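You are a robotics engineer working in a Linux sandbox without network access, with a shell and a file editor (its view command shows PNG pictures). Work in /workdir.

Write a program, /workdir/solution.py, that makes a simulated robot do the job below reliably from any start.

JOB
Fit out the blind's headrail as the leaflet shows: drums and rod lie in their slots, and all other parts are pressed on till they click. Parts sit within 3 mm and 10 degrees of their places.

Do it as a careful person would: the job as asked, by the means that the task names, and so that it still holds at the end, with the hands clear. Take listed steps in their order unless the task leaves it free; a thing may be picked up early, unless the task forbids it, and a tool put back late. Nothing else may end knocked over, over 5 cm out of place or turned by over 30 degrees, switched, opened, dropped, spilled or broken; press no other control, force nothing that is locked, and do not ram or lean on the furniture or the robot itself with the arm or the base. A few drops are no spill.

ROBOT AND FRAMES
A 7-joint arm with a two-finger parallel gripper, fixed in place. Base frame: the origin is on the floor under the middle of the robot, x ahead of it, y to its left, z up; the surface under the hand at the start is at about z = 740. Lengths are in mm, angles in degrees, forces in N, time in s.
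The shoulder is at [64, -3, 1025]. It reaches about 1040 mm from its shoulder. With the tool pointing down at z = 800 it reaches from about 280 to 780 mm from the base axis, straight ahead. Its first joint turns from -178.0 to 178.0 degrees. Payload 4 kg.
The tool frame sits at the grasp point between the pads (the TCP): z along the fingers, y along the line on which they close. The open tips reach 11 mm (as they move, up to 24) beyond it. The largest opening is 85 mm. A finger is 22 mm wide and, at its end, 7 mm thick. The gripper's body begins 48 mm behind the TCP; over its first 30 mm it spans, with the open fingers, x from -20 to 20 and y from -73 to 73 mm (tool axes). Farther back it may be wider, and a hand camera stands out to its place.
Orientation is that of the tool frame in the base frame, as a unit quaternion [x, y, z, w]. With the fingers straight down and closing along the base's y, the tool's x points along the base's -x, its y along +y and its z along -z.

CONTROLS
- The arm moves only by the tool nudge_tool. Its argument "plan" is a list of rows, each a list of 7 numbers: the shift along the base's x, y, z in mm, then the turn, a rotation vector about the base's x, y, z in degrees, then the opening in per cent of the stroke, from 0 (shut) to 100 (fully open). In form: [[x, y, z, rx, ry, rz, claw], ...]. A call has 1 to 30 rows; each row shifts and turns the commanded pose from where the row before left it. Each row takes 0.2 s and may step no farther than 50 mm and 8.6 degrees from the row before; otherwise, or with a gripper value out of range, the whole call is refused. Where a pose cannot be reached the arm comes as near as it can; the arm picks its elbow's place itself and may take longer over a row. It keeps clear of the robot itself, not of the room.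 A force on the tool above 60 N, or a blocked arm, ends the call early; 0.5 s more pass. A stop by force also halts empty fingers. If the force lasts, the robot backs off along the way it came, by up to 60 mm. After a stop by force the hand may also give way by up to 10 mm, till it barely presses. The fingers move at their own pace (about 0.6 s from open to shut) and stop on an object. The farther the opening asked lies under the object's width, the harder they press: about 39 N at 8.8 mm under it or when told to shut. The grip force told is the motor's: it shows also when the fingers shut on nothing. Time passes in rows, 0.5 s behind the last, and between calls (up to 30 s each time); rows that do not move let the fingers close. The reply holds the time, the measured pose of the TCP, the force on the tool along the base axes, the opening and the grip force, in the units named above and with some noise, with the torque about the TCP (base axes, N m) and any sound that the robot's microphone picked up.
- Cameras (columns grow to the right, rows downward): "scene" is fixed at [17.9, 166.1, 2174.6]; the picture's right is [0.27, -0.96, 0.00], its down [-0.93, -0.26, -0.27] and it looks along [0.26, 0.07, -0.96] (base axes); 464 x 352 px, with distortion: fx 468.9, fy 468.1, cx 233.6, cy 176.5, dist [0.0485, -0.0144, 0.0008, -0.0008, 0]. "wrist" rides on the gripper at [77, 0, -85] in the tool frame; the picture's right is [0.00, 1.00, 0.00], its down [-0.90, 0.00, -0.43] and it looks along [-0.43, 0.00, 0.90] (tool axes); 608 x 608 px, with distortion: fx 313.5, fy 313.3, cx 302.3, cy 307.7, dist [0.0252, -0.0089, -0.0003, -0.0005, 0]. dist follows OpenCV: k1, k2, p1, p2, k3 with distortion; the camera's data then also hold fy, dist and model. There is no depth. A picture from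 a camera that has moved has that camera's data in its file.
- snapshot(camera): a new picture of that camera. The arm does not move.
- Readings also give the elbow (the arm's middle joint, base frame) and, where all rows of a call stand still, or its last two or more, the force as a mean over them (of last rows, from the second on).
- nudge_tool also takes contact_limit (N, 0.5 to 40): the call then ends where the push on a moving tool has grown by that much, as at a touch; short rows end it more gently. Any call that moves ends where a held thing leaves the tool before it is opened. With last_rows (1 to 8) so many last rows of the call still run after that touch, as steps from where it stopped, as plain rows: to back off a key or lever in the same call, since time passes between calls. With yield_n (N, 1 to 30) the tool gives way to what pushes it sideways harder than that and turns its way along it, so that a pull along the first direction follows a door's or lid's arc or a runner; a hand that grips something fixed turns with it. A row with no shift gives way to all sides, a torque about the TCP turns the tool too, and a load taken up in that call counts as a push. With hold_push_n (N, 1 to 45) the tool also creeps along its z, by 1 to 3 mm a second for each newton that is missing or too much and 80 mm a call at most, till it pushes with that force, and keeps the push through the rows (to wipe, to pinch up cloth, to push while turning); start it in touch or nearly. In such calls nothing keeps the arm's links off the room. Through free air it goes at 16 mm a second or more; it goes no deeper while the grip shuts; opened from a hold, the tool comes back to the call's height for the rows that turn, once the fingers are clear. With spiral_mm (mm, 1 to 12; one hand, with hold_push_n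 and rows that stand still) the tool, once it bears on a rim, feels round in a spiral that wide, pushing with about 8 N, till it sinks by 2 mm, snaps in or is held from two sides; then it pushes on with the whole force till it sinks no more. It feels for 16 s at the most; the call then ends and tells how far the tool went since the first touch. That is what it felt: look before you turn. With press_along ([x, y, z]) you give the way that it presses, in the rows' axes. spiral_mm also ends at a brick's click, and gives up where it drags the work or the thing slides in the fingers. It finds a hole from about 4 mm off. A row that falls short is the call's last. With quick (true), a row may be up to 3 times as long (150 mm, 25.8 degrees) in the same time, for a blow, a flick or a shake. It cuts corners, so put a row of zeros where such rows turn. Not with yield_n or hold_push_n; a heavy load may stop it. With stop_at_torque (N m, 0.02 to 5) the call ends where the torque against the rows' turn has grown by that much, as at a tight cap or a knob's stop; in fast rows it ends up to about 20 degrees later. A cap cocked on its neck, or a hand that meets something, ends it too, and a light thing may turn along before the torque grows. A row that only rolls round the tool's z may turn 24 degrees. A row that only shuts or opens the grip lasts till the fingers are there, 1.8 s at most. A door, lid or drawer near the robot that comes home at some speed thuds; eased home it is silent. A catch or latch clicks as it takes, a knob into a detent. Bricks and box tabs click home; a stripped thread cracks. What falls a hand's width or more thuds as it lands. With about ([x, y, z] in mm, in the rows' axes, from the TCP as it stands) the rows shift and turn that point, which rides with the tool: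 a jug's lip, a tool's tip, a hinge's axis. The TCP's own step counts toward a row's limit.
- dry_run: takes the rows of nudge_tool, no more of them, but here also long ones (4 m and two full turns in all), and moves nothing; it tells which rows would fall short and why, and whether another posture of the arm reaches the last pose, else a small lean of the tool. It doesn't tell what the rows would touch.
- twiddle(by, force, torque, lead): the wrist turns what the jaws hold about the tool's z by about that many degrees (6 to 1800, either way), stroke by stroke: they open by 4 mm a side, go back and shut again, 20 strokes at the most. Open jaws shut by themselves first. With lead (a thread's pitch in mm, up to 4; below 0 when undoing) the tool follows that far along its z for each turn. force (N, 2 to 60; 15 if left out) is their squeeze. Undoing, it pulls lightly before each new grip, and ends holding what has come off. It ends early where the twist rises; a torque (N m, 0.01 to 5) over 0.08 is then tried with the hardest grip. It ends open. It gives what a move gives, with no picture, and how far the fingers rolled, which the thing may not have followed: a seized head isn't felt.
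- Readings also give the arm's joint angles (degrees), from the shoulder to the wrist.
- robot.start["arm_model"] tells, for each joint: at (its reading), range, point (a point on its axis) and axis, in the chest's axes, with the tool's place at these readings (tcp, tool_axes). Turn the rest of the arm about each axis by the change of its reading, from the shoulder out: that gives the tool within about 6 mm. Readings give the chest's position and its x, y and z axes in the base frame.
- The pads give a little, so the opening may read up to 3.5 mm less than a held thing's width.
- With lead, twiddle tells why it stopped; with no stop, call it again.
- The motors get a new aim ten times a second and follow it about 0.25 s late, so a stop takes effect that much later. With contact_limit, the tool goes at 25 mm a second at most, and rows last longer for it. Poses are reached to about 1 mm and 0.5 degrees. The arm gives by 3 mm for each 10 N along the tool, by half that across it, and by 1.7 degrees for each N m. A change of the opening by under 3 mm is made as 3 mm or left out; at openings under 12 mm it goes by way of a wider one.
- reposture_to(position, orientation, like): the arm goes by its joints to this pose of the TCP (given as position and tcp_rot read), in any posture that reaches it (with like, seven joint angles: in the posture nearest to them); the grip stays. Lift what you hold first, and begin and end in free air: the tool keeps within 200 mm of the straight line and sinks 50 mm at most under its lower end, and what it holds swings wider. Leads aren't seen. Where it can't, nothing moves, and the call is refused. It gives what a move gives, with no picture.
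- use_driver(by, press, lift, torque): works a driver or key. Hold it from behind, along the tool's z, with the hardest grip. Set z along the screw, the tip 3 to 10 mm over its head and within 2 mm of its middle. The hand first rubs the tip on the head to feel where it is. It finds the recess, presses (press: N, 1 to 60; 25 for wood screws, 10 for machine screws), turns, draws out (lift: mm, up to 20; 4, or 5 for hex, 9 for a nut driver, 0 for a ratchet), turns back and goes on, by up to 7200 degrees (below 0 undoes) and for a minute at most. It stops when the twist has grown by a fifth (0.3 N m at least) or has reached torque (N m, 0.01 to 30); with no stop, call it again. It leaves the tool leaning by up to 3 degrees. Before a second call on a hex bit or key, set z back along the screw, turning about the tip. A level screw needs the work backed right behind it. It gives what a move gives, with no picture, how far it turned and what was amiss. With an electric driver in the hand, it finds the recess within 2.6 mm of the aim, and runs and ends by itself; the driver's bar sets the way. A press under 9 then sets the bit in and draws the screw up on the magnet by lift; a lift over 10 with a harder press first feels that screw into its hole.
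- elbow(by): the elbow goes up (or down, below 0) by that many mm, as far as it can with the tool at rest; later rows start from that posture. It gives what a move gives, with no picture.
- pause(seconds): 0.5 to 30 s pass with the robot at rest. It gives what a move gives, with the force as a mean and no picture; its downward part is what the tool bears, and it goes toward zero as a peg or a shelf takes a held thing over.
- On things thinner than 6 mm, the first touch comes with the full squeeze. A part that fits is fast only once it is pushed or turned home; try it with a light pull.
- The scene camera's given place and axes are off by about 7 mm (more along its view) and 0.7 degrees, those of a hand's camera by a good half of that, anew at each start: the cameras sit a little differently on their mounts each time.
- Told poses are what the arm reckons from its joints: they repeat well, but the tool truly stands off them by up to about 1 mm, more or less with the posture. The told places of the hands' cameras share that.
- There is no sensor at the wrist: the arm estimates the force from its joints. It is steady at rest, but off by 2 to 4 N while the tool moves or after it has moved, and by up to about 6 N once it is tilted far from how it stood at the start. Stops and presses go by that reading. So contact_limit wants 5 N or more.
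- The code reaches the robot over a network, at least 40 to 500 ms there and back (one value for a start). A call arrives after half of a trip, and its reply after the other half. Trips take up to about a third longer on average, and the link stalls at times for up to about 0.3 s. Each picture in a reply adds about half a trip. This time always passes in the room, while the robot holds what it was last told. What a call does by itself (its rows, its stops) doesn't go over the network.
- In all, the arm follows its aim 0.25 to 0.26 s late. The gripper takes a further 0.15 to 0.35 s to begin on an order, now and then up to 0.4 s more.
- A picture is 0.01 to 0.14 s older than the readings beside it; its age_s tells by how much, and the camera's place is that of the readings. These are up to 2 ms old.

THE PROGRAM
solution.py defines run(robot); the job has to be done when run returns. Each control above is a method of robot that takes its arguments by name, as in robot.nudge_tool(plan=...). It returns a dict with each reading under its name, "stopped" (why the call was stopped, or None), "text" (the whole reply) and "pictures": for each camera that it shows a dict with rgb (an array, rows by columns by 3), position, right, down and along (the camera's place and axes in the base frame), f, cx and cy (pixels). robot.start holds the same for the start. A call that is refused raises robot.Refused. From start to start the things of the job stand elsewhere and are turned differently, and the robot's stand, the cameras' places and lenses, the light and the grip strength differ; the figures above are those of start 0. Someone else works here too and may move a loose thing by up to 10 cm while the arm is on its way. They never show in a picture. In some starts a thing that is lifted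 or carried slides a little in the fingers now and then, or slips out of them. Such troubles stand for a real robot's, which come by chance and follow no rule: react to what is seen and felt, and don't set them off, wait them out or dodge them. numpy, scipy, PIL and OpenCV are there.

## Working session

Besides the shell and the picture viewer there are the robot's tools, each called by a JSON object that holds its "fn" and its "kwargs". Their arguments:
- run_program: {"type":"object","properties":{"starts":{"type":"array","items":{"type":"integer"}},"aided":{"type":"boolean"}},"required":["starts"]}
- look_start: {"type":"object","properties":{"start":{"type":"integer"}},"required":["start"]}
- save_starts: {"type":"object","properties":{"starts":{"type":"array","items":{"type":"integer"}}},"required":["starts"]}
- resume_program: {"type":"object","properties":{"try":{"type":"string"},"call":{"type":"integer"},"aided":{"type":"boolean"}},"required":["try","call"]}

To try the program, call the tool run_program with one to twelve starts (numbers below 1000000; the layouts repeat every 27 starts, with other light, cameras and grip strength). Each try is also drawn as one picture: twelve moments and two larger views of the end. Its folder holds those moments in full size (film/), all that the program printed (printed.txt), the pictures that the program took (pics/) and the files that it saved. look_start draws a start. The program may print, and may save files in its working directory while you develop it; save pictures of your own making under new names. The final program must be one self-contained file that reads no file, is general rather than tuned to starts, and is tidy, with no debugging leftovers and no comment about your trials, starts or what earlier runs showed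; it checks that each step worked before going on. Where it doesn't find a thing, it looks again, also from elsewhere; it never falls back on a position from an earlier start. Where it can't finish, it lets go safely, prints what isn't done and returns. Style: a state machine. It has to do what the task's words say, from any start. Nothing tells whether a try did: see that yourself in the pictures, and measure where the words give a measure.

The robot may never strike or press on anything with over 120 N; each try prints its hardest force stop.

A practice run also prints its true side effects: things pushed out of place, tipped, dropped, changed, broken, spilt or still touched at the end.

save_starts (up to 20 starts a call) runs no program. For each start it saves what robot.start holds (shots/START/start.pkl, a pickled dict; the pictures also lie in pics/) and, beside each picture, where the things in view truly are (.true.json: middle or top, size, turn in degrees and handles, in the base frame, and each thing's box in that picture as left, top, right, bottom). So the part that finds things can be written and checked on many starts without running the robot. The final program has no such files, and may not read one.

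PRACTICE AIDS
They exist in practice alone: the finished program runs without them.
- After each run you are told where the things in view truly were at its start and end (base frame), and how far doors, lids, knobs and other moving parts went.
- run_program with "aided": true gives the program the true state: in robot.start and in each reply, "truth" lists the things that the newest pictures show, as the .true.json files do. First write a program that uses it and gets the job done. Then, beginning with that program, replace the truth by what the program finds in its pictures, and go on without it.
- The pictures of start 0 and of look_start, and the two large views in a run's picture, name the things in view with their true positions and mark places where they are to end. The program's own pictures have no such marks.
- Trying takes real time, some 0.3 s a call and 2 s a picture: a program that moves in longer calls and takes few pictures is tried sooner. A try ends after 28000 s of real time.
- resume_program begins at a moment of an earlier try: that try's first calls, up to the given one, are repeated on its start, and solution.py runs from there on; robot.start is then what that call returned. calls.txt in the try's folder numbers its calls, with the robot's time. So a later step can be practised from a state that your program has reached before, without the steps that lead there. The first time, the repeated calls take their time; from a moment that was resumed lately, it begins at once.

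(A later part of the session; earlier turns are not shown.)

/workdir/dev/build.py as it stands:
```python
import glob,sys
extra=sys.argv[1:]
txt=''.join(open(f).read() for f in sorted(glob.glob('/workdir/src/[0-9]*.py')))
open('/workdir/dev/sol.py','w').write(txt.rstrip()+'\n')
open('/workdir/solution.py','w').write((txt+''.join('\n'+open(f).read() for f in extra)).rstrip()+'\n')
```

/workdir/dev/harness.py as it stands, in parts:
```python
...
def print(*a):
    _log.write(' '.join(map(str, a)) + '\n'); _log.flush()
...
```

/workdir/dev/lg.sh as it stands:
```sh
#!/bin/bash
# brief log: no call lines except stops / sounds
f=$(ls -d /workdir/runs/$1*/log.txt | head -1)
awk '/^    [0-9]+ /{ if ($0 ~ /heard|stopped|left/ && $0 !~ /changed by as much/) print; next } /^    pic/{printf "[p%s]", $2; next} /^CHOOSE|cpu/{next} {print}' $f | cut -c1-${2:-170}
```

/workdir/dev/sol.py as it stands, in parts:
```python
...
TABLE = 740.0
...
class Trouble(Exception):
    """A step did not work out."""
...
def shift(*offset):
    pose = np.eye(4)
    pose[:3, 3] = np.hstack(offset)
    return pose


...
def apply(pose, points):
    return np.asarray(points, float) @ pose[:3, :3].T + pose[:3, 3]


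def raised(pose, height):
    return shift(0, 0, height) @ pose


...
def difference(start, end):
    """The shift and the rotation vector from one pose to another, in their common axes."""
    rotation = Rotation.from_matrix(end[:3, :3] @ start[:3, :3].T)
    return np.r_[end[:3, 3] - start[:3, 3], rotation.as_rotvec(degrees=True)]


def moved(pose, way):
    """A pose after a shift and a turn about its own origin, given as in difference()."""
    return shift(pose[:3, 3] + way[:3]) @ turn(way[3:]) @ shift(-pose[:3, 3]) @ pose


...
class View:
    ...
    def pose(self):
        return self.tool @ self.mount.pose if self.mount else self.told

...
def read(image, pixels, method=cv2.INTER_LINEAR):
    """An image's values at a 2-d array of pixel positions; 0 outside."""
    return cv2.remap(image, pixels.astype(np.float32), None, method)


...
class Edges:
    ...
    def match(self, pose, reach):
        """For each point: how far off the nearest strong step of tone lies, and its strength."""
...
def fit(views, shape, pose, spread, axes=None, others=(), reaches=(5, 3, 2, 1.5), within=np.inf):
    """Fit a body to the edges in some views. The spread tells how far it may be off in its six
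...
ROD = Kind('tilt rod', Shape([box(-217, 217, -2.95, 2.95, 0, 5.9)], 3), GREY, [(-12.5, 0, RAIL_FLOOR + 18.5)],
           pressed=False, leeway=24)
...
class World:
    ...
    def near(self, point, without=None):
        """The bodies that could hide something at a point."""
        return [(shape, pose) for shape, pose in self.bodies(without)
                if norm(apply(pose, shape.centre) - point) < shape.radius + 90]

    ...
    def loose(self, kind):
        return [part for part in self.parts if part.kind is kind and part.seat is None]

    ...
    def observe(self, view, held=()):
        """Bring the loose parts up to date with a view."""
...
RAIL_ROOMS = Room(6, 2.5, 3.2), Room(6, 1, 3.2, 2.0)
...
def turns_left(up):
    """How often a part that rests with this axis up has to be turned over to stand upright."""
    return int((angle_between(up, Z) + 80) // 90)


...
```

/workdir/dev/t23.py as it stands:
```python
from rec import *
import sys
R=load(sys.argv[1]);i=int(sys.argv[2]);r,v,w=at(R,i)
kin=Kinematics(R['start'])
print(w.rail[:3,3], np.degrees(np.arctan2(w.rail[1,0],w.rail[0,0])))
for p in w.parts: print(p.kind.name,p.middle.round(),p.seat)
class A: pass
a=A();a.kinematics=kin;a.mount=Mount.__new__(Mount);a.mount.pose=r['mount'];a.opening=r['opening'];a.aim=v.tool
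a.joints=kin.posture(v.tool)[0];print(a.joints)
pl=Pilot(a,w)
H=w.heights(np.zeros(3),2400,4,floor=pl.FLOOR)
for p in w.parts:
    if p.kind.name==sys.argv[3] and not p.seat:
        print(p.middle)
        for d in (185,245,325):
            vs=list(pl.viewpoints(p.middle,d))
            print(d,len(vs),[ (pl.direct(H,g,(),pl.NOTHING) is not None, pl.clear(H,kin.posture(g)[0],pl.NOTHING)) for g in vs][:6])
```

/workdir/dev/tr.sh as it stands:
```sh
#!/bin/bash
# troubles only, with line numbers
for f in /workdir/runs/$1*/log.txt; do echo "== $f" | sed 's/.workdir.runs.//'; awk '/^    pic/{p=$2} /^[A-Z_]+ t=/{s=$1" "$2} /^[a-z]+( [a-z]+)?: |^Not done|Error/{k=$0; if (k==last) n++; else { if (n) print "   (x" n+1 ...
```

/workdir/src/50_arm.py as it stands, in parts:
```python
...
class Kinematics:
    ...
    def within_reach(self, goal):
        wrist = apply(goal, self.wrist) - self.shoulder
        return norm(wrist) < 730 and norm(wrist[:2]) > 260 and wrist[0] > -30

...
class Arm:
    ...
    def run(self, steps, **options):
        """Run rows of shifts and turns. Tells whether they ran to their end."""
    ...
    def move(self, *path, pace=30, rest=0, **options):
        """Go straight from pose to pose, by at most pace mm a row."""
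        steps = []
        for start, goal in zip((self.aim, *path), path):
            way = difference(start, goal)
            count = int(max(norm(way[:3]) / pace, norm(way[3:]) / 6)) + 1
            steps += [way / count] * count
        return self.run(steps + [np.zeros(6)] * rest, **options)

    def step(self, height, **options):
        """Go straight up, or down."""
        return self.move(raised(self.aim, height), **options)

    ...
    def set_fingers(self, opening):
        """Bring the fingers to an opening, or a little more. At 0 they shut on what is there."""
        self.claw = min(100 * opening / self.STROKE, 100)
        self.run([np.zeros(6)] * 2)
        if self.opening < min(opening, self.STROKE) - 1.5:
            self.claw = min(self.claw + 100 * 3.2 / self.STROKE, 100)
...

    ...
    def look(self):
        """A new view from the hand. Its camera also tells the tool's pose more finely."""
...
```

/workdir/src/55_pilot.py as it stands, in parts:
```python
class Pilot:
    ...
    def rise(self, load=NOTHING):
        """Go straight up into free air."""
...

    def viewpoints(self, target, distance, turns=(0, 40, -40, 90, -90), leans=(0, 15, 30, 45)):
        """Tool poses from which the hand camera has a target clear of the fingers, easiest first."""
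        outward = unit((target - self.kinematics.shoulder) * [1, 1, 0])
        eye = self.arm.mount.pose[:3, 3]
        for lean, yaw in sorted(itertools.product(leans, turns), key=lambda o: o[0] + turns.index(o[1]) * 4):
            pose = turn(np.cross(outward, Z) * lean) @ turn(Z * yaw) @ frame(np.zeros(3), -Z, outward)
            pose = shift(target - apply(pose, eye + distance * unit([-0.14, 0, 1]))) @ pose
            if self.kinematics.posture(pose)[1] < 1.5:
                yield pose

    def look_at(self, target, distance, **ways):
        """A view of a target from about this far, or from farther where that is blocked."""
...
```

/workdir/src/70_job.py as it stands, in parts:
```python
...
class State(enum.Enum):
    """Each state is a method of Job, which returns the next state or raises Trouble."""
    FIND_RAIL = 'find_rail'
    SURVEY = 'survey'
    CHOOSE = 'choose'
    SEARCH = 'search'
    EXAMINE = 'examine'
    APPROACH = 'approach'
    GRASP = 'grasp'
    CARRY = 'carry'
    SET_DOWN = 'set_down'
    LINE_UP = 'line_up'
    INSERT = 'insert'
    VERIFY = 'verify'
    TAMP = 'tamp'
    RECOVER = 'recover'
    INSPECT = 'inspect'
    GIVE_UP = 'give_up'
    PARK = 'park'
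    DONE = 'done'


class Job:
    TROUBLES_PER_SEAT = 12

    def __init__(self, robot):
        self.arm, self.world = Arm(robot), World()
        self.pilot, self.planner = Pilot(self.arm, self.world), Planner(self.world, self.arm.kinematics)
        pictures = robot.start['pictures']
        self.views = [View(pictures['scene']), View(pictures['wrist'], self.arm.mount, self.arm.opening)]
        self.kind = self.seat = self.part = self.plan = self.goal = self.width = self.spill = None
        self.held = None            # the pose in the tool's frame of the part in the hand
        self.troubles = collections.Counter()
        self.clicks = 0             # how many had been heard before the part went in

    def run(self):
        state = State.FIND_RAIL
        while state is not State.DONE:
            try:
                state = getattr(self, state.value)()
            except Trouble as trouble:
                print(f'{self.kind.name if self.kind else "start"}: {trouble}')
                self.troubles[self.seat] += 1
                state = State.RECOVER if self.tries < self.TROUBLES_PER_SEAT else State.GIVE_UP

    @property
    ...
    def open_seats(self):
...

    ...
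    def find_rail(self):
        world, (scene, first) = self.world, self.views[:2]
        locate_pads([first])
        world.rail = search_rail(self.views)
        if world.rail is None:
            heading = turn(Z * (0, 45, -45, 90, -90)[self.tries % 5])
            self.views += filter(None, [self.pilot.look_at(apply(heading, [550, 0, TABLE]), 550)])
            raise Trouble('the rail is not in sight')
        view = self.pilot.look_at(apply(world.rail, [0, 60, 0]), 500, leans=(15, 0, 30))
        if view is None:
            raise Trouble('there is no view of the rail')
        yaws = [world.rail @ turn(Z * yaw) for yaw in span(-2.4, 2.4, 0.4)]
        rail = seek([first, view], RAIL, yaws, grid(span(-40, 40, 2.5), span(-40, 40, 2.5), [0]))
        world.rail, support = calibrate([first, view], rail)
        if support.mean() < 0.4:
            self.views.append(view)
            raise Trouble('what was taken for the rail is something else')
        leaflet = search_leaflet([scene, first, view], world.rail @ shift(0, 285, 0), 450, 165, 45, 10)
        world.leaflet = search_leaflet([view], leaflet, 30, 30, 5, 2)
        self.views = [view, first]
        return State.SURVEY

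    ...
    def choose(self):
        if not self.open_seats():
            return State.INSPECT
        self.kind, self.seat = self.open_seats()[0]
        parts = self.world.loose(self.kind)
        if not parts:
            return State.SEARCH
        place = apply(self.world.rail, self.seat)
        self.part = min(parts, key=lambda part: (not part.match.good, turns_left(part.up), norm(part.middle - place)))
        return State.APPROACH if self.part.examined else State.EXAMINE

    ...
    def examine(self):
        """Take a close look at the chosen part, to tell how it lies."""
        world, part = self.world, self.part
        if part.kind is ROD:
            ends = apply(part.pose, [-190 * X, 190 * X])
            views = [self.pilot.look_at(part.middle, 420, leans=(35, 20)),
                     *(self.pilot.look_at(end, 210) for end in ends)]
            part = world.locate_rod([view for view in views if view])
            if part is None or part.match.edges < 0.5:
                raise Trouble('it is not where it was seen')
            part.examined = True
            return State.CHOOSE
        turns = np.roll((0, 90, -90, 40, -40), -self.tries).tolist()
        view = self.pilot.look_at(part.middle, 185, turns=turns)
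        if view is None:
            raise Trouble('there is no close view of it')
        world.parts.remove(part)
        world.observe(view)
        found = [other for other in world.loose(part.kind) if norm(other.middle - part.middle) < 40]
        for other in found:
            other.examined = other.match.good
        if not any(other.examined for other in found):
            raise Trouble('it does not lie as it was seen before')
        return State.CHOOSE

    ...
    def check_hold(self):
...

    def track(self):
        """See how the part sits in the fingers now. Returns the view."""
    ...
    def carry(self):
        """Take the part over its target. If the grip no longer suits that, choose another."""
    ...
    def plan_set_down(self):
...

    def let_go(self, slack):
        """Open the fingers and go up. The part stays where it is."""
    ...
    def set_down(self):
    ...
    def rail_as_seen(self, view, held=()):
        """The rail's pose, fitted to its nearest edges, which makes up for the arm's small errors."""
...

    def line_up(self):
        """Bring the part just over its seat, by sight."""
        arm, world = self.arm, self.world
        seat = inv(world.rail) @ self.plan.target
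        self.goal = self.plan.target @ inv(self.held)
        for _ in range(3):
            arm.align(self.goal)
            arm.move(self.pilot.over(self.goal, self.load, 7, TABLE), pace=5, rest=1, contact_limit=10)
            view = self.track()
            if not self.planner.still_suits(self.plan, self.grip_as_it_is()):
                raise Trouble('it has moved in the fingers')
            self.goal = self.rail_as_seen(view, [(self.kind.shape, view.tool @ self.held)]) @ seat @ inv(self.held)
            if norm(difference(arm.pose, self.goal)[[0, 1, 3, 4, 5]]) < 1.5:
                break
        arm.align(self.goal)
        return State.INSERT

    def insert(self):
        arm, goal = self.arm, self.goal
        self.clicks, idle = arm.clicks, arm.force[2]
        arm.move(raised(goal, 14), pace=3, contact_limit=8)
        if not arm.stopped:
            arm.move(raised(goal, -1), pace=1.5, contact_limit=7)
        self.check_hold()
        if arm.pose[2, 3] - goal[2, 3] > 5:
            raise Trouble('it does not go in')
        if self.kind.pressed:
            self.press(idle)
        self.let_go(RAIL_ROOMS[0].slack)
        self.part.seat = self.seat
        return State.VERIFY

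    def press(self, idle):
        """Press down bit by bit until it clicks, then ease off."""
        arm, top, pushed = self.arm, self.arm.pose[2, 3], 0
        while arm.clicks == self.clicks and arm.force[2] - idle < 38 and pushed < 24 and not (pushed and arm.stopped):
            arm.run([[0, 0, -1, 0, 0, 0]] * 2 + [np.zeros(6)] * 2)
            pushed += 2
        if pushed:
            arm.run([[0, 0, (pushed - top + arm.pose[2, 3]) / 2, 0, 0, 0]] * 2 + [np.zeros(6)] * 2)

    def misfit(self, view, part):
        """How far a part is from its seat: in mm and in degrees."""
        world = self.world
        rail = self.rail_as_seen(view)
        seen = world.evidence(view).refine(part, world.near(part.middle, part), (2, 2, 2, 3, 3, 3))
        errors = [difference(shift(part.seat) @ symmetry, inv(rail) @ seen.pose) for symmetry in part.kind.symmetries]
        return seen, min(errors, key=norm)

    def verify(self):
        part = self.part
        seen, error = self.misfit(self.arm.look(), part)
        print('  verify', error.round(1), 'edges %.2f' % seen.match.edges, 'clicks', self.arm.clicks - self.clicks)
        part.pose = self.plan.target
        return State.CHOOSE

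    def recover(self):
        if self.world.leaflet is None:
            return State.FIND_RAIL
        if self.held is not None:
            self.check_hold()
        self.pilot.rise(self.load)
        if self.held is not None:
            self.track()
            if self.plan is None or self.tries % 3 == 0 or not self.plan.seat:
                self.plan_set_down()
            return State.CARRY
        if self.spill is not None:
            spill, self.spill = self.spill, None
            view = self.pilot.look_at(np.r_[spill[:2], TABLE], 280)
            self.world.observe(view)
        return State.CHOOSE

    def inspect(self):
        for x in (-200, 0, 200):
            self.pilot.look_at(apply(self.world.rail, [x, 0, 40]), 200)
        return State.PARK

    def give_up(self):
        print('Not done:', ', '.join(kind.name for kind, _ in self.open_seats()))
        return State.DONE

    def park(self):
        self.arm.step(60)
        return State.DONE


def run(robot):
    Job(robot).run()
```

```bash
cd /workdir && bash dev/lg.sh 016_start0 | grep -A3 -E "^VERIFY" | grep -E "VERIFY|verify" | paste - - | cut -c1-200; cat src/20_view.py src/30_scene.py
```

```text
VERIFY t=117 drum cradle (-155, 0, 18)	   verify drum cradle [-0.   0.5  2.1 -0.2 -0.1 -0. ] Match(merit=np.float64(517.6417464083565), edges=np.float64(0.7668535682374472), colour=np.float64(0.937890
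VERIFY t=171 drum cradle (0, 0, 18)	   verify drum cradle [ 0.6  0.2  1.8 -1.2  0.1 -0.1] Match(merit=np.float64(485.04988673589025), edges=np.float64(0.7638304504571314), colour=np.float64(0.95448107
VERIFY t=224 drum cradle (155, 0, 18)	   verify drum cradle [-0.1  0.3  1.9 -1.1 -0.1 -0.3] Match(merit=np.float64(490.3078625398142), edges=np.float64(0.7816279293187406), colour=np.float64(0.9652648
VERIFY t=350 tilt gear (-222, 0, 18)	   verify tilt gear [-0.6 -1.4 -0.3 -0.9  0.3  0.1] Match(merit=np.float64(652.3200359008908), edges=np.float64(0.7333969843364683), colour=np.float64(0.7359122854
VERIFY t=546 cord lock (223.5, 0, 18)	   verify cord lock [ 1.2 -1.6 -0.5 -0.7 -0.2 -0.1] Match(merit=np.float64(564.8243096172207), edges=np.float64(0.7175602478661472), colour=np.float64(0.403183187
VERIFY t=738 ladder drum (-155, 0, 26.2)	   verify ladder drum [-0.2  0.7  1.8 -1.3 -0.3 -0. ] Match(merit=np.float64(444.37563720866126), edges=np.float64(0.692280702520807), colour=np.float64(0.8141
VERIFY t=847 ladder drum (0, 0, 26.2)	   verify ladder drum [ 0.3  0.   1.6 -2.8 -0.   0.1] Match(merit=np.float64(434.3017906004567), edges=np.float64(0.681433081645005), colour=np.float64(0.77829380
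VERIFY t=962 ladder drum (155, 0, 26.2)	   verify ladder drum [ 0.6  2.1 -0.2  5.4 -0.5  0.4] Match(merit=np.float64(361.22097979208183), edges=np.float64(0.6603452513462935), colour=np.float64(0.7506
VERIFY t=1020 tilt rod (-12.5, 0, 36.5)	   verify tilt rod [ 0.5 -0.1 -0.7 -0.  -1.3 -0.1] Match(merit=np.float64(95.72338593938497), edges=np.float64(0.7694082519123249), colour=np.float64(-0.3411555
VERIFY t=1147 drum clip (-155, 0, 35.3)	   verify drum clip [-0.9  0.3  0.8 -0.5  0.4  0. ] Match(merit=np.float64(418.14319906324283), edges=np.float64(0.8881503139812987), colour=np.float64(0.937057
VERIFY t=1253 drum clip (0, 0, 35.3)	   verify drum clip [-0.7  0.3  1.2 -0.5  0.4 -0.4] Match(merit=np.float64(393.93190174427707), edges=np.float64(0.9081690971748154), colour=np.float64(0.952692485
VERIFY t=1362 drum clip (155, 0, 35.3)	   verify drum clip [-0.3  0.2  0.7  0.  -0.7  0.2] Match(merit=np.float64(438.30520860248185), edges=np.float64(0.9258844059050252), colour=np.float64(0.9482783
VERIFY t=1499 end brace (-269, 0, 18)	   verify end brace [-0.8 -0.4  0.2  0.2  0.4 -0.1] Match(merit=np.float64(319.16554997875323), edges=np.float64(0.9058901178674755), colour=np.float64(0.99791795

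# ------------------------------------------------------------------------------------ pictures

def camera_pose(picture):
    return frame(picture['position'], picture['along'], np.array(picture['right'], float))


class Mount:
    """Where the hand camera sits in the tool's frame: as told, and as calibrated."""

    def __init__(self, tool, picture):
        self.told = inv(tool) @ camera_pose(picture)
        self.pose = self.told.copy()


class View:
    """A picture freed of distortion. Views of the hand camera follow its calibration."""

    def __init__(self, picture, mount=None, opening=None):
        self.focal = np.array([picture['f'], picture.get('fy', picture['f'])])
        self.centre = np.array([picture['cx'], picture['cy']])
        lens = np.vstack([np.c_[np.diag(self.focal), self.centre], Z])
        rgb = np.asarray(picture['rgb'], np.uint8)
        self.size = rgb.shape[1::-1]
        maps = cv2.initUndistortRectifyMap(lens, np.array(picture.get('dist', np.zeros(5)), float),
                                           None, lens, self.size, cv2.CV_32FC1)
        self.rgb = cv2.remap(rgb, *maps, cv2.INTER_CUBIC, borderMode=cv2.BORDER_REPLICATE)
        self.told, self.mount, self.opening = camera_pose(picture), mount, opening
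        self.tool = self.told @ inv(mount.told) if mount else None

    @property
    def pose(self):
        return self.tool @ self.mount.pose if self.mount else self.told

    @property
    def eye(self):
        return self.pose[:3, 3]

    @property
    def hand(self):
        """The gripper as a list of bodies, that is, pairs of a shape and its pose."""
        return [(gripper_shape(round(self.opening, 1)), self.tool)] if self.mount else []

    def tone(self):
        return cv2.GaussianBlur(np.sqrt(self.rgb.astype(np.float32) / 255), (0, 0), 0.6)

    def soft(self):
        return cv2.GaussianBlur(self.tone.mean(2), (0, 0), 1.1)

    def logarithm(self):
        return np.log(cv2.GaussianBlur(self.rgb.astype(np.float32), (0, 0), 0.8) + 6)

    def local(self, points):
        pose = self.pose
        return (points - pose[:3, 3]) @ pose[:3, :3]

    def project(self, points):
        local = self.local(points)
        return local[..., :2] / np.maximum(local[..., 2:], 5) * self.focal + self.centre

    def rays(self, pixels):
        plane = (np.asarray(pixels, float) - self.centre) / self.focal
        return np.insert(plane, 2, 1, axis=-1) @ self.pose[:3, :3].T

    def at_height(self, pixels, z):
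        rays = self.rays(pixels)
        return self.eye + rays * (z - self.eye[2]) / np.minimum(rays[..., 2:], -1e-3)

    def frames(self, points, border=4):
        pixels = self.project(points)
        inside = (pixels > border) & (pixels < np.subtract(self.size, border + 1))
        return inside.all(-1) & (self.local(points)[..., 2] > 20)

    def shows(self, points, bodies=()):
        """Which points lie in the picture with none of these bodies before them."""
        shown = self.frames(points)
        for shape, pose in bodies:
            back = inv(pose)
            shown[shown] = ~shape.hides(apply(back, points[shown]), apply(back, self.eye))
        return shown

    def outline(self, piece, pose):
        """The convex outline of a piece in pixels, cut off just before the camera."""
        local = self.local(apply(pose, piece.reshape(-1, 3)))
        ahead, behind = local[local[:, 2] >= 10], local[local[:, 2] < 10]
        if not len(ahead):
            return None
        cuts = [a + (b - a) * (a[2] - 10) / (a[2] - b[2]) for a in ahead for b in behind]
        local = np.vstack([ahead, *cuts])
        pixels = local[:, :2] / local[:, 2:] * self.focal + self.centre
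        return cv2.convexHull(pixels.astype(np.float32))[:, 0]

    def cover(self, bodies, grow=0):
        """The pixels that these bodies cover."""
        mask = np.zeros(self.size[::-1], np.uint8)
        for shape, pose in bodies:
            for piece in shape.pieces:
                outline = self.outline(piece, pose)
                if outline is not None:
                    cv2.fillConvexPoly(mask, (outline * 8).round().astype(np.int32), 1, shift=3)
        return cv2.dilate(mask, np.ones((2 * grow + 1,) * 2, np.uint8)) > 0


def read(image, pixels, method=cv2.INTER_LINEAR):
    """An image's values at a 2-d array of pixel positions; 0 outside."""
    return cv2.remap(image, pixels.astype(np.float32), None, method)


# -------------------------------------------------------------------------------- edge fitting

class Edges:
    """The edges of a body that a view shows, matched with the steps of tone in the picture."""

    def __init__(self, view, shape, pose, others=(), within=np.inf, behind_hand=True):
        points, ways = shape.edges
        world = apply(pose, points)
        keep = norm(world - view.eye, axis=1) < within
        keep[keep] = view.shows(world[keep], [(shape, pose), *others, *view.hand * behind_hand])
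        self.view, self.points, self.ways = view, points[keep], ways[keep]

    def __len__(self):
        return len(self.points)

    def place(self, pose):
        """The points in the base frame and in the picture, and the edges' normals there."""
        world = apply(pose, self.points)
        pixels = self.view.project(world)
        along = self.view.project(world + self.ways @ pose[:3, :3].T) - pixels
        length = norm(along, axis=1) + 1e-9
        return world, pixels, np.c_[-along[:, 1], along[:, 0]] / length[:, None], length

    def match(self, pose, reach):
        """For each point: how far off the nearest strong step of tone lies, and its strength."""
        _, pixels, normals, _ = self.place(pose)
        steps = np.arange(-reach - 1.5, reach + 1.51, 0.5)
        line = pixels[:, None] + normals[:, None] * steps[:, None]
        aside = normals[:, None, ::-1] * [1, -1]
        profile = sum(read(self.view.tone, line + k * aside, cv2.INTER_CUBIC) for k in (-1, 0, 1)) / 3
        rise = norm(profile[:, 3:] - profile[:, :-3], axis=2)
        steps = (steps[3:] + steps[:-3])[1:-1] / 2
        left, middle, right = rise[:, :-2], rise[:, 1:-1], rise[:, 2:]
        merit = np.minimum(middle, 0.15) * np.exp(-0.5 * (steps / (0.6 * reach)) ** 2)
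        merit[(middle <= right) | (middle < left)] = 0
        best = np.arange(len(pixels)), merit.argmax(1)
        bend = np.minimum(left[best] - 2 * middle[best] + right[best], -1e-9)
        offsets = steps[best[1]] + 0.5 * np.clip(0.5 * (left[best] - right[best]) / bend, -1, 1)
        return offsets, np.where(merit[best] > 0, middle[best], 0)

    def equations(self, pose, reach):
        """The points, the pixels by which each moves across its edge per mm, offsets and weights."""
        world, pixels, normals, _ = self.place(pose)
        offsets, strength = self.match(pose, reach)
        view = self.view
        slope = np.c_[normals * view.focal, -(normals * (pixels - view.centre)).sum(1)]
        slope = (slope / view.local(world)[:, 2:]) @ view.pose[:3, :3].T
        return world, slope, offsets, np.clip((strength - 0.012) / 0.05, 0, 1)

    def sharpness(self, pose, offsets):
        """For each of many shifts of the body: how strongly the tone steps across its edges."""
        world, _, normals, _ = self.place(pose)
        some = slice(None, None, len(world) // 400 + 1)
        pixels = self.view.project(world[some] + offsets[:, None])
        step = (read(self.view.soft, pixels + 2 * normals[some])
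                - read(self.view.soft, pixels - 2 * normals[some]))
        return np.minimum(abs(step), 0.12).mean(1) * len(world)

    def support(self, pose):
        """For each point, from 0 to 1: how well the picture bears out the edge."""
        if not len(self):
            return np.zeros(0)
        offsets, strength = self.match(pose, 1.5)
        return np.clip((strength - 0.012) / 0.03, 0, 1) * np.exp(-0.5 * (offsets / 0.7) ** 2)


def jacobian(world, slope, pose):
    """Pixels of movement for a small shift and turn of a pose, in its own axes."""
    axes = pose[:3, :3]
    return np.c_[slope @ axes, np.radians(np.cross(world - pose[:3, 3], slope) @ axes)]


def robust_step(rows, offsets, weights, reach, strayed, spread):
    """The step that explains most offsets, for unknowns expected within a spread of 0."""
    prior = (0.8 / np.asarray(spread, float)) ** 2
    step = np.zeros(rows.shape[1])
    for scale in (0.6, 0.4, 0.3, 0.25, 0.25):
        share = weights / (1 + ((offsets - rows @ step) / (scale * reach)) ** 2)
        step = np.linalg.solve(rows.T @ (rows * share[:, None]) + np.diag(prior),
                               rows.T @ (share * offsets) - prior * strayed)
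    return step


def fit(views, shape, pose, spread, axes=None, others=(), reaches=(5, 3, 2, 1.5), within=np.inf):
    """Fit a body to the edges in some views. The spread tells how far it may be off in its six
    freedoms along these axes. Returns the pose and the support of its edges."""
    axes = np.eye(4) if axes is None else axes
    strayed, edges = np.zeros(6), []
    for count, reach in enumerate(reaches):
        if count % 2 == 0:
            edges = [e for e in (Edges(view, shape, pose, others, within) for view in views) if len(e)]
        if not edges:
            return pose, np.zeros(0)
        world, slope, offsets, weights = map(np.concatenate, zip(*[e.equations(pose, reach) for e in edges]))
        pivot = frame(apply(pose, shape.centre), axes[:3, 2], axes[:3, 0])
        step = robust_step(jacobian(world, slope, pivot), offsets, weights, reach, strayed, spread)
        strayed += step
        pose = pivot @ twist(step) @ inv(pivot) @ pose
    return pose, np.concatenate([e.support(pose) for e in edges])


def seek(views, shape, poses, offsets, others=()):
    """Of some poses of a body, each under many shifts, the one whose edges are sharpest."""
    edges = [e for e in (Edges(view, shape, poses[len(poses) // 2], others) for view in views) if len(e)]
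    if not edges:
        return poses[len(poses) // 2]
    scores = np.array([sum(e.sharpness(pose, offsets) for e in edges) for pose in poses])
    pose, offset = np.unravel_index(scores.argmax(), scores.shape)
    return shift(offsets[offset]) @ poses[pose]


# ------------------------------------------------------------------- finding the fixed things

def paleness(view):
    """The picture's blue, in which white stands out from wood; NaN on the gripper."""
    return np.where(view.cover(view.hand), np.nan, view.logarithm[..., 2]).astype(np.float32)


def search_bar(images, centre, cell, length, core, flank):
    """The likeliest level bar round a centre, and its score. The images are pairs of a view and
    values that are greater by 1 on the bar than beside it. Core and flank count cells across it."""
    half = 280
    axis = np.arange(-half, half) * cell
    points = (grid(axis, axis, [0]) + centre).reshape(2 * half, 2 * half, 3)
    maps = [np.where(view.frames(points), read(image, view.project(points)), np.nan).astype(np.float32)
            for view, image in images]
    best = 0, None
    for angle in np.arange(0, 180, 0.4 * cell):
        warp = cv2.getRotationMatrix2D((half, half), angle, 1)
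        contrast = np.zeros(points.shape[:2], np.float32)
        for image in maps:
            image = cv2.warpAffine(image, warp, image.shape, borderValue=np.nan)
            inside, outside = (sum(np.roll(image, k, 0) for k in rows) / len(rows) for rows in (core, (-1, 1)))
            ridge = inside - np.maximum(np.roll(outside, flank, 0), np.roll(outside, -flank, 0))
            contrast = np.fmax(contrast, np.minimum(ridge, 1))
        cells = length // cell
        score = 1.6 * cv2.blur(contrast, (cells, 1)) - 0.6 * cv2.blur(contrast, (cells + 40, 1))
        row, column = np.unravel_index(score.argmax(), score.shape)
        if score[row, column] > best[0]:
            back = cv2.invertAffineTransform(warp)
            y, x = (back @ [column, row, 1] - half) * cell
            best = score[row, column], frame(centre + [x, y, 0], Z, np.array([back[1, 0], back[0, 0], 0]))
    return best


def search_rail(views):
    """The likeliest pose of the rail, with its front to the robot, or None."""
    score, bar = search_bar([(view, paleness(view) / 0.6) for view in views], Z * (TABLE + 35),
                            4, 2 * RAIL_END, (-4, -2, 0, 2, 4), 14)
    if score < 0.5:
        return None
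    return raised(bar, -35) @ turn(Z * 180 * (bar[:3, 3] @ bar[:3, 1] < 0))


def search_leaflet(views, guess, across, along, angle, step):
    """The likeliest pose of the leaflet's pale board within these bounds of a guess."""
    foot, top = LEAFLET.pieces[0][1, :2]
    up, width = unit(top - foot), foot[0]
    rim = [(X * x, -up) for x in span(15 - width, width - 15, 25)]
    rim += [(X * x + top - foot, up) for x in span(15 - width, width - 15, 50)]
    rim += [(X * side * width + up * h, X * side) for side in (-1, 1) for h in span(15, 285, 25)]
    points, outward = map(np.array, zip(*rim))
    images = [paleness(view) for view in views]
    places = grid(span(-across, across, step), span(-along, along, step), [0]) @ guess[:3, :3].T
    poses, scores = [guess @ turn(Z * yaw) for yaw in span(-angle, angle, 0.3 * step)], []
    for pose in poses:
        contrast = np.zeros((len(places), len(points)), np.float32)
        inner, outer = (apply(pose, points + side * outward) + places[:, None] for side in (-step, step))
        for view, image in zip(views, images):
            rise = read(image, view.project(inner)) - read(image, view.project(outer))
            rise = np.where(view.frames(inner) & view.frames(outer), np.nan_to_num(rise), 0)
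            contrast += np.clip(rise / 0.5, -0.5, 1)
        scores.append(np.minimum(contrast, 1.5).mean(1))
    yaw, place = np.unravel_index(np.argmax(scores), np.shape(scores))
    return shift(places[place]) @ poses[yaw]


def pad_edges(view):
    return Edges(view, Shape(pad_pieces(view.opening)), view.tool, behind_hand=False)


def locate_pads(views):
    """Shift the hand camera to where the pads appear as they do in these views."""
    shifts = grid(*[span(-18, 18, 1.4)] * 3)
    score = sum(pad_edges(view).sharpness(view.tool, -shifts @ view.tool[:3, :3].T) for view in views)
    views[0].mount.pose = shift(shifts[score.argmax()]) @ views[0].mount.pose


def calibrate(views, rail, others=(), reaches=(5, 3, 2, 1.5, 1.5)):
    """Fit the hand camera's mount and the rail to the rail's and the pads' edges in some views,
    each of which may be a little off by itself. Returns the rail's pose and its edges' support."""
    mount, count = views[0].mount, len(views)
    spread = np.r_[[10] * 3, [0.7] * 3, 50, 50, 0.5, 0.05, 0.05, 10, [0.3] * 3 * count]
    strayed = np.zeros(len(spread))
    for reach in reaches:
        strayed[:6] = difference(np.eye(4), inv(mount.told) @ mount.pose)
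        strayed[8] = rail[2, 3] - TABLE
        strayed[9:11] = np.degrees([rail[2, 1], -rail[2, 0]])
        blocks = []
        for number, view in enumerate(views):
            for edges, pose in ((Edges(view, RAIL, rail, others), rail), (pad_edges(view), view.tool)):
                if len(edges):
                    world, slope, offsets, weights = edges.equations(pose, reach)
                    rows = np.zeros((len(world), len(spread)))
                    rows[:, :6] = -jacobian(world, slope, view.pose)
                    if pose is rail:
                        rows[:, 6:12] = jacobian(world, slope, rail)
                        rows[:, 12 + 3 * number:15 + 3 * number] = slope
                    blocks.append((rows, offsets, weights * (0.3 if pose is rail else 1 / count)))
        step = robust_step(*map(np.concatenate, zip(*blocks)), reach, strayed, spread)
        mount.pose = mount.pose @ twist(step[:6])
        rail = rail @ twist(step[6:12])
    return rail, np.concatenate([Edges(view, RAIL, rail, others).support(rail) for view in views])
```

```bash
cd /workdir && python3 - <<'E'
import re
def sub(path, a, b, n=1):
    s=open(path).read(); assert a in s, (path, a); open(path,'w').write(s.replace(a,b,n))
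sub('src/50_arm.py','''        """Go straight from pose to pose, by at most pace mm a row."""
        steps = []
''','''        """Go straight from pose to pose, by at most pace mm a row. The commanded pose creeps away
        from the sum of the rows, the more the longer they are, so the readings correct it."""
        steps = []
''')
sub('src/50_arm.py','''        return self.run(steps + [np.zeros(6)] * rest, **options)
''','''        finished = self.run(steps + [np.zeros(6)] * rest, **options)
        trust = min(0.3 + norm(np.sum(np.abs(steps), 0) * [1, 1, 0.2, 5, 5, 5]) / 200, 1)
        self.aim = moved(self.aim, trust * difference(self.aim, self.pose))
        return finished
''')
sub('src/55_pilot.py','leans=(0, 15, 30, 45)):','leans=(0, 15, -15, 30, -30, 45)):')
sub('src/55_pilot.py','key=lambda o: o[0] + turns.index(o[1]) * 4):','key=lambda o: 15 * leans.index(o[0]) + 4 * turns.index(o[1])):')
sub('src/50_arm.py','norm(wrist[:2]) > 260','norm(wrist[:2]) > 230')
p='src/70_job.py'
sub(p,"    TAMP = 'tamp'\n","")
sub(p,'''    TROUBLES_PER_SEAT = 12
''','''    TROUBLES_PER_SEAT = 14
    DITHER = (0, 0), (0, 1), (0, -1), (1, 0), (-1, 0), (0, 2), (0, -2), (2, 0), (-2, 0)
''')
sub(p,'''        self.troubles = collections.Counter()
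''','''        self.troubles, self.jams = collections.Counter(), collections.Counter()     # for each seat
        self.bad_spots = []         # where parts lay that gave trouble
''')
sub(p,'''            except Trouble as trouble:
''','''            except (Trouble, self.arm.robot.Refused) as trouble:
''')
sub(p,'''                self.troubles[self.seat] += 1
''','''                self.troubles[self.seat] += 1
                self.bad_spots += [self.part.middle] if self.part else []
''')
sub(p,'''        self.kind, self.seat = self.open_seats()[0]
        parts = self.world.loose(self.kind)
''','''        (self.kind, self.seat), self.part = self.open_seats()[0], None
        parts = self.world.loose(self.kind)
''')
sub(p,'''        self.part = min(parts, key=lambda part: (not part.match.good, turns_left(part.up), norm(part.middle - place)))
''','''        self.part = min(parts, key=lambda part: (sum(norm(part.middle - spot) < 20 for spot in self.bad_spots),
                                                 not part.match.good, turns_left(part.up), norm(part.middle - place)))
''')
sub(p,'''        if view is None:
            raise Trouble('there is no close view of it')
        world.parts.remove(part)
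''','''        world.parts.remove(part)
        if view is None:
            raise Trouble('there is no close view of it')
''')
sub(p,'''        seat = inv(world.rail) @ self.plan.target
''','''        seat = shift(self.DITHER[self.jams[self.seat] % len(self.DITHER)], 0) @ inv(world.rail) @ self.plan.target
''')
s=open(p).read()
a=s.index('    def insert(self):'); b=s.index('    def press(self, idle):')
s=s[:a]+'''    def insert(self):
        arm, goal = self.arm, self.goal
        self.clicks, idle = arm.clicks, arm.force[2]
        arm.move(raised(goal, 14), pace=3, contact_limit=8)
        if not arm.stopped:
            arm.move(raised(goal, -1), pace=1.5, contact_limit=7)
        self.check_hold()
        home = arm.pose[2, 3] - goal[2, 3] < 4.5
        if home and self.kind.pressed:
            self.press(idle)
            home = arm.clicks > self.clicks or not arm.step(8, pace=1.5, contact_limit=8)
        if not home:
            self.jams[self.seat] += 1
            raise Trouble('it does not go in')
        self.let_go(RAIL_ROOMS[0].slack)
        return State.VERIFY

'''+s[b:]
a=s.index('    def misfit(self, view, part):'); b=s.index('def run(robot):')
s=s[:a]+'''    def verify(self):
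        """See that the part lies in its seat. A click vouches for one that is hard to see."""
        world, part, target = self.world, self.part, self.plan.target
        if part.kind is ROD:
            views = [self.pilot.look_at(end, 170, leans=(25, 35, 15)) for end in apply(target, [-180 * X, 180 * X])]
        else:
            views = [self.arm.look()]
        if None in views:
            raise Trouble('there is no view of it in its seat')
        spread = (2, 0.5, 3, 0.01, 1, 0.1) if part.kind is ROD else (1.5, 1.5, 1.5, 3, 3, 3)
        expected = self.rail_as_seen(views[0]) @ inv(world.rail) @ target
        seen, support = fit(views, part.kind.shape, expected, spread, target, world.near(part.middle, part), (4, 3, 2, 1.5))
        corners = part.kind.shape.corners
        off = norm(apply(seen, corners) - apply(expected, corners), axis=1).max()
        print('  verify', difference(expected, seen).round(1), 'off %.1f' % off, 'support %.2f' % support.mean(), len(support), 'clicks', self.arm.clicks - self.clicks)
        clicked = part.kind.pressed and self.arm.clicks > self.clicks
        if not clicked and (off > 4.5 or support.sum() < 0.45 * len(support) + 5):
            raise Trouble('it does not lie in its seat')
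        part.pose, part.seat = target, self.seat
        return State.CHOOSE

    # ---- when something has gone wrong, and at the end

    def recover(self):
        if self.world.leaflet is None:
            return State.FIND_RAIL
        if self.held is not None:
            self.check_hold()
        self.pilot.rise(self.load)
        if self.held is not None:
            self.track()
            if self.plan is None or self.tries % 3 == 0 or not self.plan.seat:
                self.plan_set_down()
            return State.CARRY
        if self.spill is not None:
            spill, self.spill = self.spill, None
            view = self.pilot.look_at(np.r_[spill[:2], TABLE], 280)
            if view:
                self.world.observe(view)
        return State.CHOOSE

    def inspect(self):
        for x in (-200, 0, 200):
            self.pilot.look_at(apply(self.world.rail, [x, 0, 40]), 200)
        return State.PARK

    def give_up(self):
        """Leave what the hand holds on the table, or else on whatever is under it."""
        print('Not done:', ', '.join(kind.name for kind, _ in self.open_seats()))
        if self.held is not None:
            try:
                self.pilot.rise(self.load)
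                self.plan_set_down()
                self.carry()
                self.set_down()
            except Trouble:
                if self.held is not None:
                    self.arm.step(TABLE - apply(self.arm.aim, self.load)[:, 2].min(), pace=5, contact_limit=8)
                    self.arm.set_fingers(self.width + RAIL_ROOMS[0].slack)
        return State.PARK

    def park(self):
        self.pilot.rise()
        self.arm.step(60)
        return State.DONE


'''+s[b:]
open(p,'w').write(s)
E
python3 dev/build.py dev/harness.py && cd dev && python3 t23.py 017_start2 15 'drum cradle' | tail -4
```

```text
[282.89 -73.47 755.05]
185 12 [(True, np.True_), (True, np.True_), (True, np.True_), (True, np.True_), (True, np.True_), (True, np.True_)]
245 12 [(True, np.True_), (True, np.True_), (True, np.True_), (True, np.True_), (True, np.True_), (True, np.True_)]
325 12 [(True, np.True_), (True, np.True_), (True, np.True_), (True, np.True_), (True, np.True_), (True, np.True_)]
```

{"fn": "run_program", "kwargs": {"starts": [1,2,3,6], "aided": true}}

```text
start 1: the program ran to its end; ended at 1299 s after 538 calls; force stops 0; side effects: none; picture: runs/018_start1/film.png
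truly, at the start (base frame, mm): ladder drum middle [564.0, 7.0, 753.0], turned 33.0 degrees; ladder drum middle [504.0, 156.0, 753.0], turned 97.0 degrees; ladder drum middle [718.0, 119.0, 753.0], turned -79.0 degrees; tilt rod middle [588.0, 334.0, 759.0], turned -45.0 degrees; drum cradle middle [357.0, 587.0, 755.0], turned 24.0 degrees; drum cradle middle [234.0, 577.0, 755.0], turned 173.0 degrees; drum cradle middle [144.0, 328.0, 755.0], turned 65.0 degrees; tilt gear middle [410.0, 222.0, 755.0], turned 31.0 degrees; cord lock middle [925.0, 117.0, 756.0], turned -70.0 degrees; drum clip middle [328.0, 333.0, 752.0], turned 28.0 degrees; drum clip middle [259.0, 356.0, 752.0], turned 89.0 degrees; drum clip middle [377.0, 470.0, 752.0], turned 26.0 degrees; end brace middle [564.0, 296.0, 747.0], turned 32.0 degrees; end brace middle [191.0, 409.0, 747.0], turned -171.0 degrees; valance hook middle [675.0, 183.0, 750.0], turned 58.0 degrees; valance hook middle [775.0, -25.0, 750.0], turned 84.0 degrees
truly, at the end (base frame, mm): ladder drum middle [404.0, 367.0, 780.0], turned -45.0 degrees; ladder drum middle [623.0, 149.0, 780.0], turned -45.0 degrees; ladder drum middle [513.0, 258.0, 780.0], turned -45.0 degrees; tilt rod middle [588.0, 334.0, 759.0], turned -45.0 degrees; drum cradle middle [513.0, 258.0, 773.0], turned -45.0 degrees; drum cradle middle [622.0, 148.0, 773.0], turned 135.0 degrees; drum cradle middle [403.0, 368.0, 773.0], turned -45.0 degrees; tilt gear middle [356.0, 415.0, 781.0], turned -45.0 degrees; cord lock middle [671.0, 100.0, 781.0], turned -45.0 degrees; drum clip middle [328.0, 333.0, 752.0], turned 28.0 degrees; drum clip middle [259.0, 356.0, 752.0], turned 89.0 degrees; drum clip middle [377.0, 470.0, 752.0],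 turned 26.0 degrees; end brace middle [564.0, 296.0, 747.0], turned 32.0 degrees; end brace middle [191.0, 409.0, 747.0], turned -171.0 degrees; valance hook middle [675.0, 183.0, 750.0], turned 58.0 degrees; valance hook middle [775.0, -25.0, 750.0], turned 84.0 degrees
left 9 troubles 17 cpu 360

start 2: the program ran to its end; ended at 2173 s after 870 calls; force stops 0; side effects: none; picture: runs/018_start2/film.png
truly, at the start (base frame, mm): ladder drum middle [314.0, -169.0, 753.0], turned 109.0 degrees; ladder drum middle [430.0, -6.0, 753.0], turned -134.0 degrees; ladder drum middle [372.0, -287.0, 753.0], turned 124.0 degrees; tilt rod middle [602.0, -80.0, 759.0], turned -90.0 degrees; drum cradle middle [384.0, 226.0, 755.0], turned -46.0 degrees; drum cradle middle [347.0, 67.0, 755.0], turned -77.0 degrees; drum cradle middle [282.0, -73.0, 755.0], turned 132.0 degrees; tilt gear middle [625.0, 320.0, 755.0], turned -23.0 degrees; cord lock middle [659.0, -358.0, 756.0], turned -37.0 degrees; drum clip middle [294.0, 213.0, 752.0], turned 83.0 degrees; drum clip middle [588.0, 406.0, 752.0], turned 158.0 degrees; drum clip middle [537.0, 247.0, 752.0], turned 14.0 degrees; end brace middle [428.0, -360.0, 747.0], turned 50.0 degrees; end brace middle [364.0, -451.0, 747.0], turned -17.0 degrees; valance hook middle [381.0, -196.0, 750.0], turned 163.0 degrees; valance hook middle [283.0, -300.0, 750.0], turned -89.0 degrees
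truly, at the end (base frame, mm): ladder drum middle [496.0, -80.0, 780.0], turned -90.0 degrees; ladder drum middle [495.0, 76.0, 780.0], turned 90.0 degrees; ladder drum middle [496.0, -236.0, 780.0], turned -90.0 degrees; tilt rod middle [495.0, -66.0, 779.0], turned -90.0 degrees; drum cradle middle [495.0, -80.0, 773.0], turned -90.0 degrees; drum cradle middle [495.0, 75.0, 773.0], turned -90.0 degrees; drum cradle middle [495.0, -235.0, 773.0], turned -90.0 degrees; tilt gear middle [495.0, 142.0, 781.0], turned -90.0 degrees; cord lock middle [495.0, -304.0, 781.0], turned -90.0 degrees; drum clip middle [496.0, -80.0, 792.0], turned -90.0 degrees; drum clip middle [496.0, -236.0, 792.0], turned 90.0 degrees; drum clip middle [495.0, 76.0, 792.0], turned -90.0 degrees; end brace middle [495.0, 189.0, 782.0], turned 90.0 degrees; end brace middle [495.0, -349.0, 782.0], turned 90.0 degrees; valance hook middle [461.0, 115.0, 793.0], turned -90.0 degrees; valance hook middle [462.0, -30.0, 793.0], turned -90.0 degrees
left 0 troubles 4 cpu 540

start 3: the program ran to its end; ended at 1182 s after 441 calls; force stops 0; side effects: none; picture: runs/018_start3/film.png
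truly, at the start (base frame, mm): ladder drum middle [350.0, -396.0, 753.0], turned -117.0 degrees; ladder drum middle [-94.0, -349.0, 753.0], turned 100.0 degrees; ladder drum middle [92.0, -383.0, 753.0], turned -111.0 degrees; tilt rod middle [270.0, -552.0, 759.0], turned -180.0 degrees; drum cradle middle [361.0, -297.0, 755.0], turned 168.0 degrees; drum cradle middle [297.0, -279.0, 755.0], turned 7.0 degrees; drum cradle middle [307.0, -496.0, 755.0], turned 91.0 degrees; tilt gear middle [742.0, -441.0, 755.0], turned 113.0 degrees; cord lock middle [-115.0, -433.0, 756.0], turned 39.0 degrees; drum clip middle [531.0, -586.0, 752.0], turned 52.0 degrees; drum clip middle [563.0, -395.0, 752.0], turned 83.0 degrees; drum clip middle [610.0, -483.0, 752.0], turned -45.0 degrees; end brace middle [428.0, -282.0, 747.0], turned -104.0 degrees; end brace middle [126.0, -287.0, 747.0], turned -56.0 degrees; valance hook middle [205.0, -383.0, 750.0], turned 122.0 degrees; valance hook middle [-15.0, -566.0, 750.0], turned -38.0 degrees
truly, at the end (base frame, mm): ladder drum middle [350.0, -396.0, 753.0], turned -117.0 degrees; ladder drum middle [-94.0, -349.0, 753.0], turned 100.0 degrees; ladder drum middle [92.0, -383.0, 753.0], turned -111.0 degrees; tilt rod middle [270.0, -552.0, 759.0], turned -180.0 degrees; drum cradle middle [115.0, -445.0, 773.0], turned 180.0 degrees; drum cradle middle [270.0, -445.0, 773.0], turned 180.0 degrees; drum cradle middle [425.0, -445.0, 773.0], turned 180.0 degrees; tilt gear middle [492.0, -445.0, 781.0], turned 180.0 degrees; cord lock middle [-115.0, -433.0, 756.0], turned 39.0 degrees; drum clip middle [531.0, -586.0, 752.0], turned 52.0 degrees; drum clip middle [563.0, -395.0, 752.0], turned 83.0 degrees; drum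 clip middle [610.0, -483.0, 752.0], turned -45.0 degrees; end brace middle [418.0, -339.0, 747.0], turned -102.0 degrees; end brace middle [126.0, -287.0, 747.0], turned -56.0 degrees; valance hook middle [205.0, -383.0, 750.0], turned 122.0 degrees; valance hook middle [-15.0, -410.0, 750.0], turned -153.0 degrees
left 13 troubles 14 cpu 348

start 6: the program ran to its end; ended at 1011 s after 404 calls; force stops 0; side effects: none; picture: runs/018_start6/film.png
truly, at the start (base frame, mm): ladder drum middle [331.0, 224.0, 753.0], turned 156.0 degrees; ladder drum middle [349.0, 298.0, 753.0], turned 51.0 degrees; ladder drum middle [555.0, 6.0, 753.0], turned -134.0 degrees; tilt rod middle [482.0, 440.0, 759.0], turned -45.0 degrees; drum cradle middle [170.0, 601.0, 755.0], turned 138.0 degrees; drum cradle middle [269.0, 690.0, 755.0], turned -45.0 degrees; drum cradle middle [159.0, 378.0, 755.0], turned -154.0 degrees; tilt gear middle [-13.0, 539.0, 755.0], turned 79.0 degrees; cord lock middle [455.0, 87.0, 756.0], turned -145.0 degrees; drum clip middle [241.0, 388.0, 752.0], turned -113.0 degrees; drum clip middle [141.0, 739.0, 752.0], turned 34.0 degrees; drum clip middle [312.0, 534.0, 752.0], turned -3.0 degrees; end brace middle [439.0, 417.0, 747.0], turned 63.0 degrees; end brace middle [390.0, 164.0, 747.0], turned -43.0 degrees; valance hook middle [584.0, -40.0, 750.0], turned -174.0 degrees; valance hook middle [748.0, 274.0, 750.0], turned 5.0 degrees
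truly, at the end (base frame, mm): ladder drum middle [406.0, 364.0, 780.0], turned -45.0 degrees; ladder drum middle [297.0, 474.0, 780.0], turned -45.0 degrees; ladder drum middle [516.0, 254.0, 780.0], turned 135.0 degrees; tilt rod middle [397.0, 373.0, 779.0], turned 135.0 degrees; drum cradle middle [407.0, 364.0, 773.0], turned -45.0 degrees; drum cradle middle [516.0, 255.0, 773.0], turned 135.0 degrees; drum cradle middle [297.0, 474.0, 773.0], turned 135.0 degrees; tilt gear middle [250.0, 521.0, 781.0], turned -45.0 degrees; cord lock middle [565.0, 206.0, 781.0], turned -45.0 degrees; drum clip middle [241.0, 388.0, 752.0], turned -113.0 degrees; drum clip middle [141.0, 739.0, 752.0], turned 34.0 degrees; drum clip middle [312.0, 534.0, 752.0], turned -3.0 degrees; end brace middle [439.0, 417.0, 747.0], turned 63.0 degrees; end brace middle [390.0, 164.0, 747.0], turned -43.0 degrees; valance hook middle [584.0, -40.0, 750.0], turned -174.0 degrees; valance hook middle [651.0, 196.0, 750.0], turned -135.0 degrees
left 9 troubles 14 cpu 317
```

```bash
cd /workdir; for s in 1 2 3 6; do echo == $s; bash dev/tr.sh 018_start$s; done; grep -h "verify" runs/018_start2/log.txt
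```

```text
== 1
== 018_start1/log.txt
41 p10 GRASP t=96 drum cradle: the fingers did not shut on it as planned
349 p43 CARRY t=597 cord lock: it slipped out of the fingers
386 p47 INSERT t=653 cord lock: it does not go in
634 p80 EXAMINE t=1014 tilt rod: it is not where it was seen
   (x14)
839 p136 GIVE_UP t=1295 Not done: tilt rod, drum clip, drum clip, drum clip, end brace, end brace, valance hook, valance hook, valance
== 2
== 018_start2/log.txt
88 p15 GRASP t=178 drum cradle: the fingers did not shut on it as planned
333 p42 INSERT t=606 cord lock: it does not go in
   (x2)
1053 p129 INSERT t=1733 valance hook: it does not go in
== 3
== 018_start3/log.txt
305 p38 EXAMINE t=504 cord lock: there is no close view of it
   (x2)
374 p63 SEARCH t=562 cord lock: none is to be seen
385 p65 EXAMINE t=684 cord lock: there is no close view of it
   (x2)
445 p84 SEARCH t=711 cord lock: none is to be seen
456 p86 EXAMINE t=840 cord lock: there is no close view of it
   (x2)
516 p105 SEARCH t=865 cord lock: none is to be seen
528 p107 EXAMINE t=992 cord lock: there is no close view of it
   (x2)
588 p126 SEARCH t=1023 cord lock: none is to be seen
600 p128 EXAMINE t=1152 cord lock: there is no close view of it
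   (x2)
617 p130 GIVE_UP t=1179 Not done: cord lock, ladder drum, ladder drum, ladder drum, tilt rod, drum clip, drum clip, drum clip, end bra
== 6
== 018_start6/log.txt
489 p64 EXAMINE t=771 tilt rod: it is not where it was seen
569 p81 VERIFY t=889 tilt rod: it does not lie in its seat
581 p84 EXAMINE t=902 tilt rod: it is not where it was seen
594 p87 APPROACH t=930 tilt rod: the hand cannot get at it
   (x11)
646 p87 GIVE_UP t=1002 Not done: tilt rod, drum clip, drum clip, drum clip, end brace, end brace, valance hook, valance hook, valance
  verify [ 0.3  0.1  1.1  0.3 -0.2 -0.2] off 1.3 support 0.70 264 clicks 1
  verify [-0.3 -0.1  0.8  0.3  1.4 -0.1] off 1.6 support 0.73 288 clicks 1
  verify [ 0.   0.3  1.1  0.1  0.1 -0.2] off 1.2 support 0.70 290 clicks 1
  verify [-0.8  0.  -0.8 -0.3  0.1  0.3] off 1.3 support 0.72 213 clicks 1
  verify [-1.4 -1.  -0.9 -0.3  0.3  0.2] off 2.0 support 0.87 183 clicks 1
  verify [ 1.3  0.8  0.4  1.3 -1.8 -0.6] off 1.8 support 0.67 152 clicks 0
  verify [ 0.1 -1.  -0.1 -0.5  1.2 -0.2] off 1.2 support 0.74 272 clicks 0
  verify [ 0.4 -0.4  1.1  0.4  0.8 -0.3] off 1.7 support 0.71 277 clicks 0
  verify [ 0.4  1.2  1.6 -0.2 -0.   0. ] off 2.8 support 0.61 338 clicks 0
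  verify [ 0.1  1.1  1.4 -0.4  0.6 -0.7] off 2.2 support 0.84 165 clicks 1
  verify [ 0.6  0.3  1.5  0.1 -0.  -0.2] off 1.7 support 0.87 162 clicks 1
  verify [ 0.5  0.1  1.8 -0.1 -0.1 -0.2] off 1.9 support 0.86 167 clicks 1
  verify [ 1.2  0.   1.7 -0.6 -1.1  0.3] off 2.5 support 0.81 100 clicks 1
  verify [-0.6  0.2  1.6  0.2  0.3 -0.1] off 1.9 support 0.92 98 clicks 1
  verify [-0.  -0.   0.1 -0.3  0.9  1.3] off 0.8 support 0.87 199 clicks 1
  verify [ 0.   0.4  1.   0.2  0.2 -0.2] off 1.2 support 0.80 194 clicks 1
  verify [-0.1 -0.3 -0.1 -0.3  1.  -1.4] off 0.8 support 0.84 187 clicks 1
```

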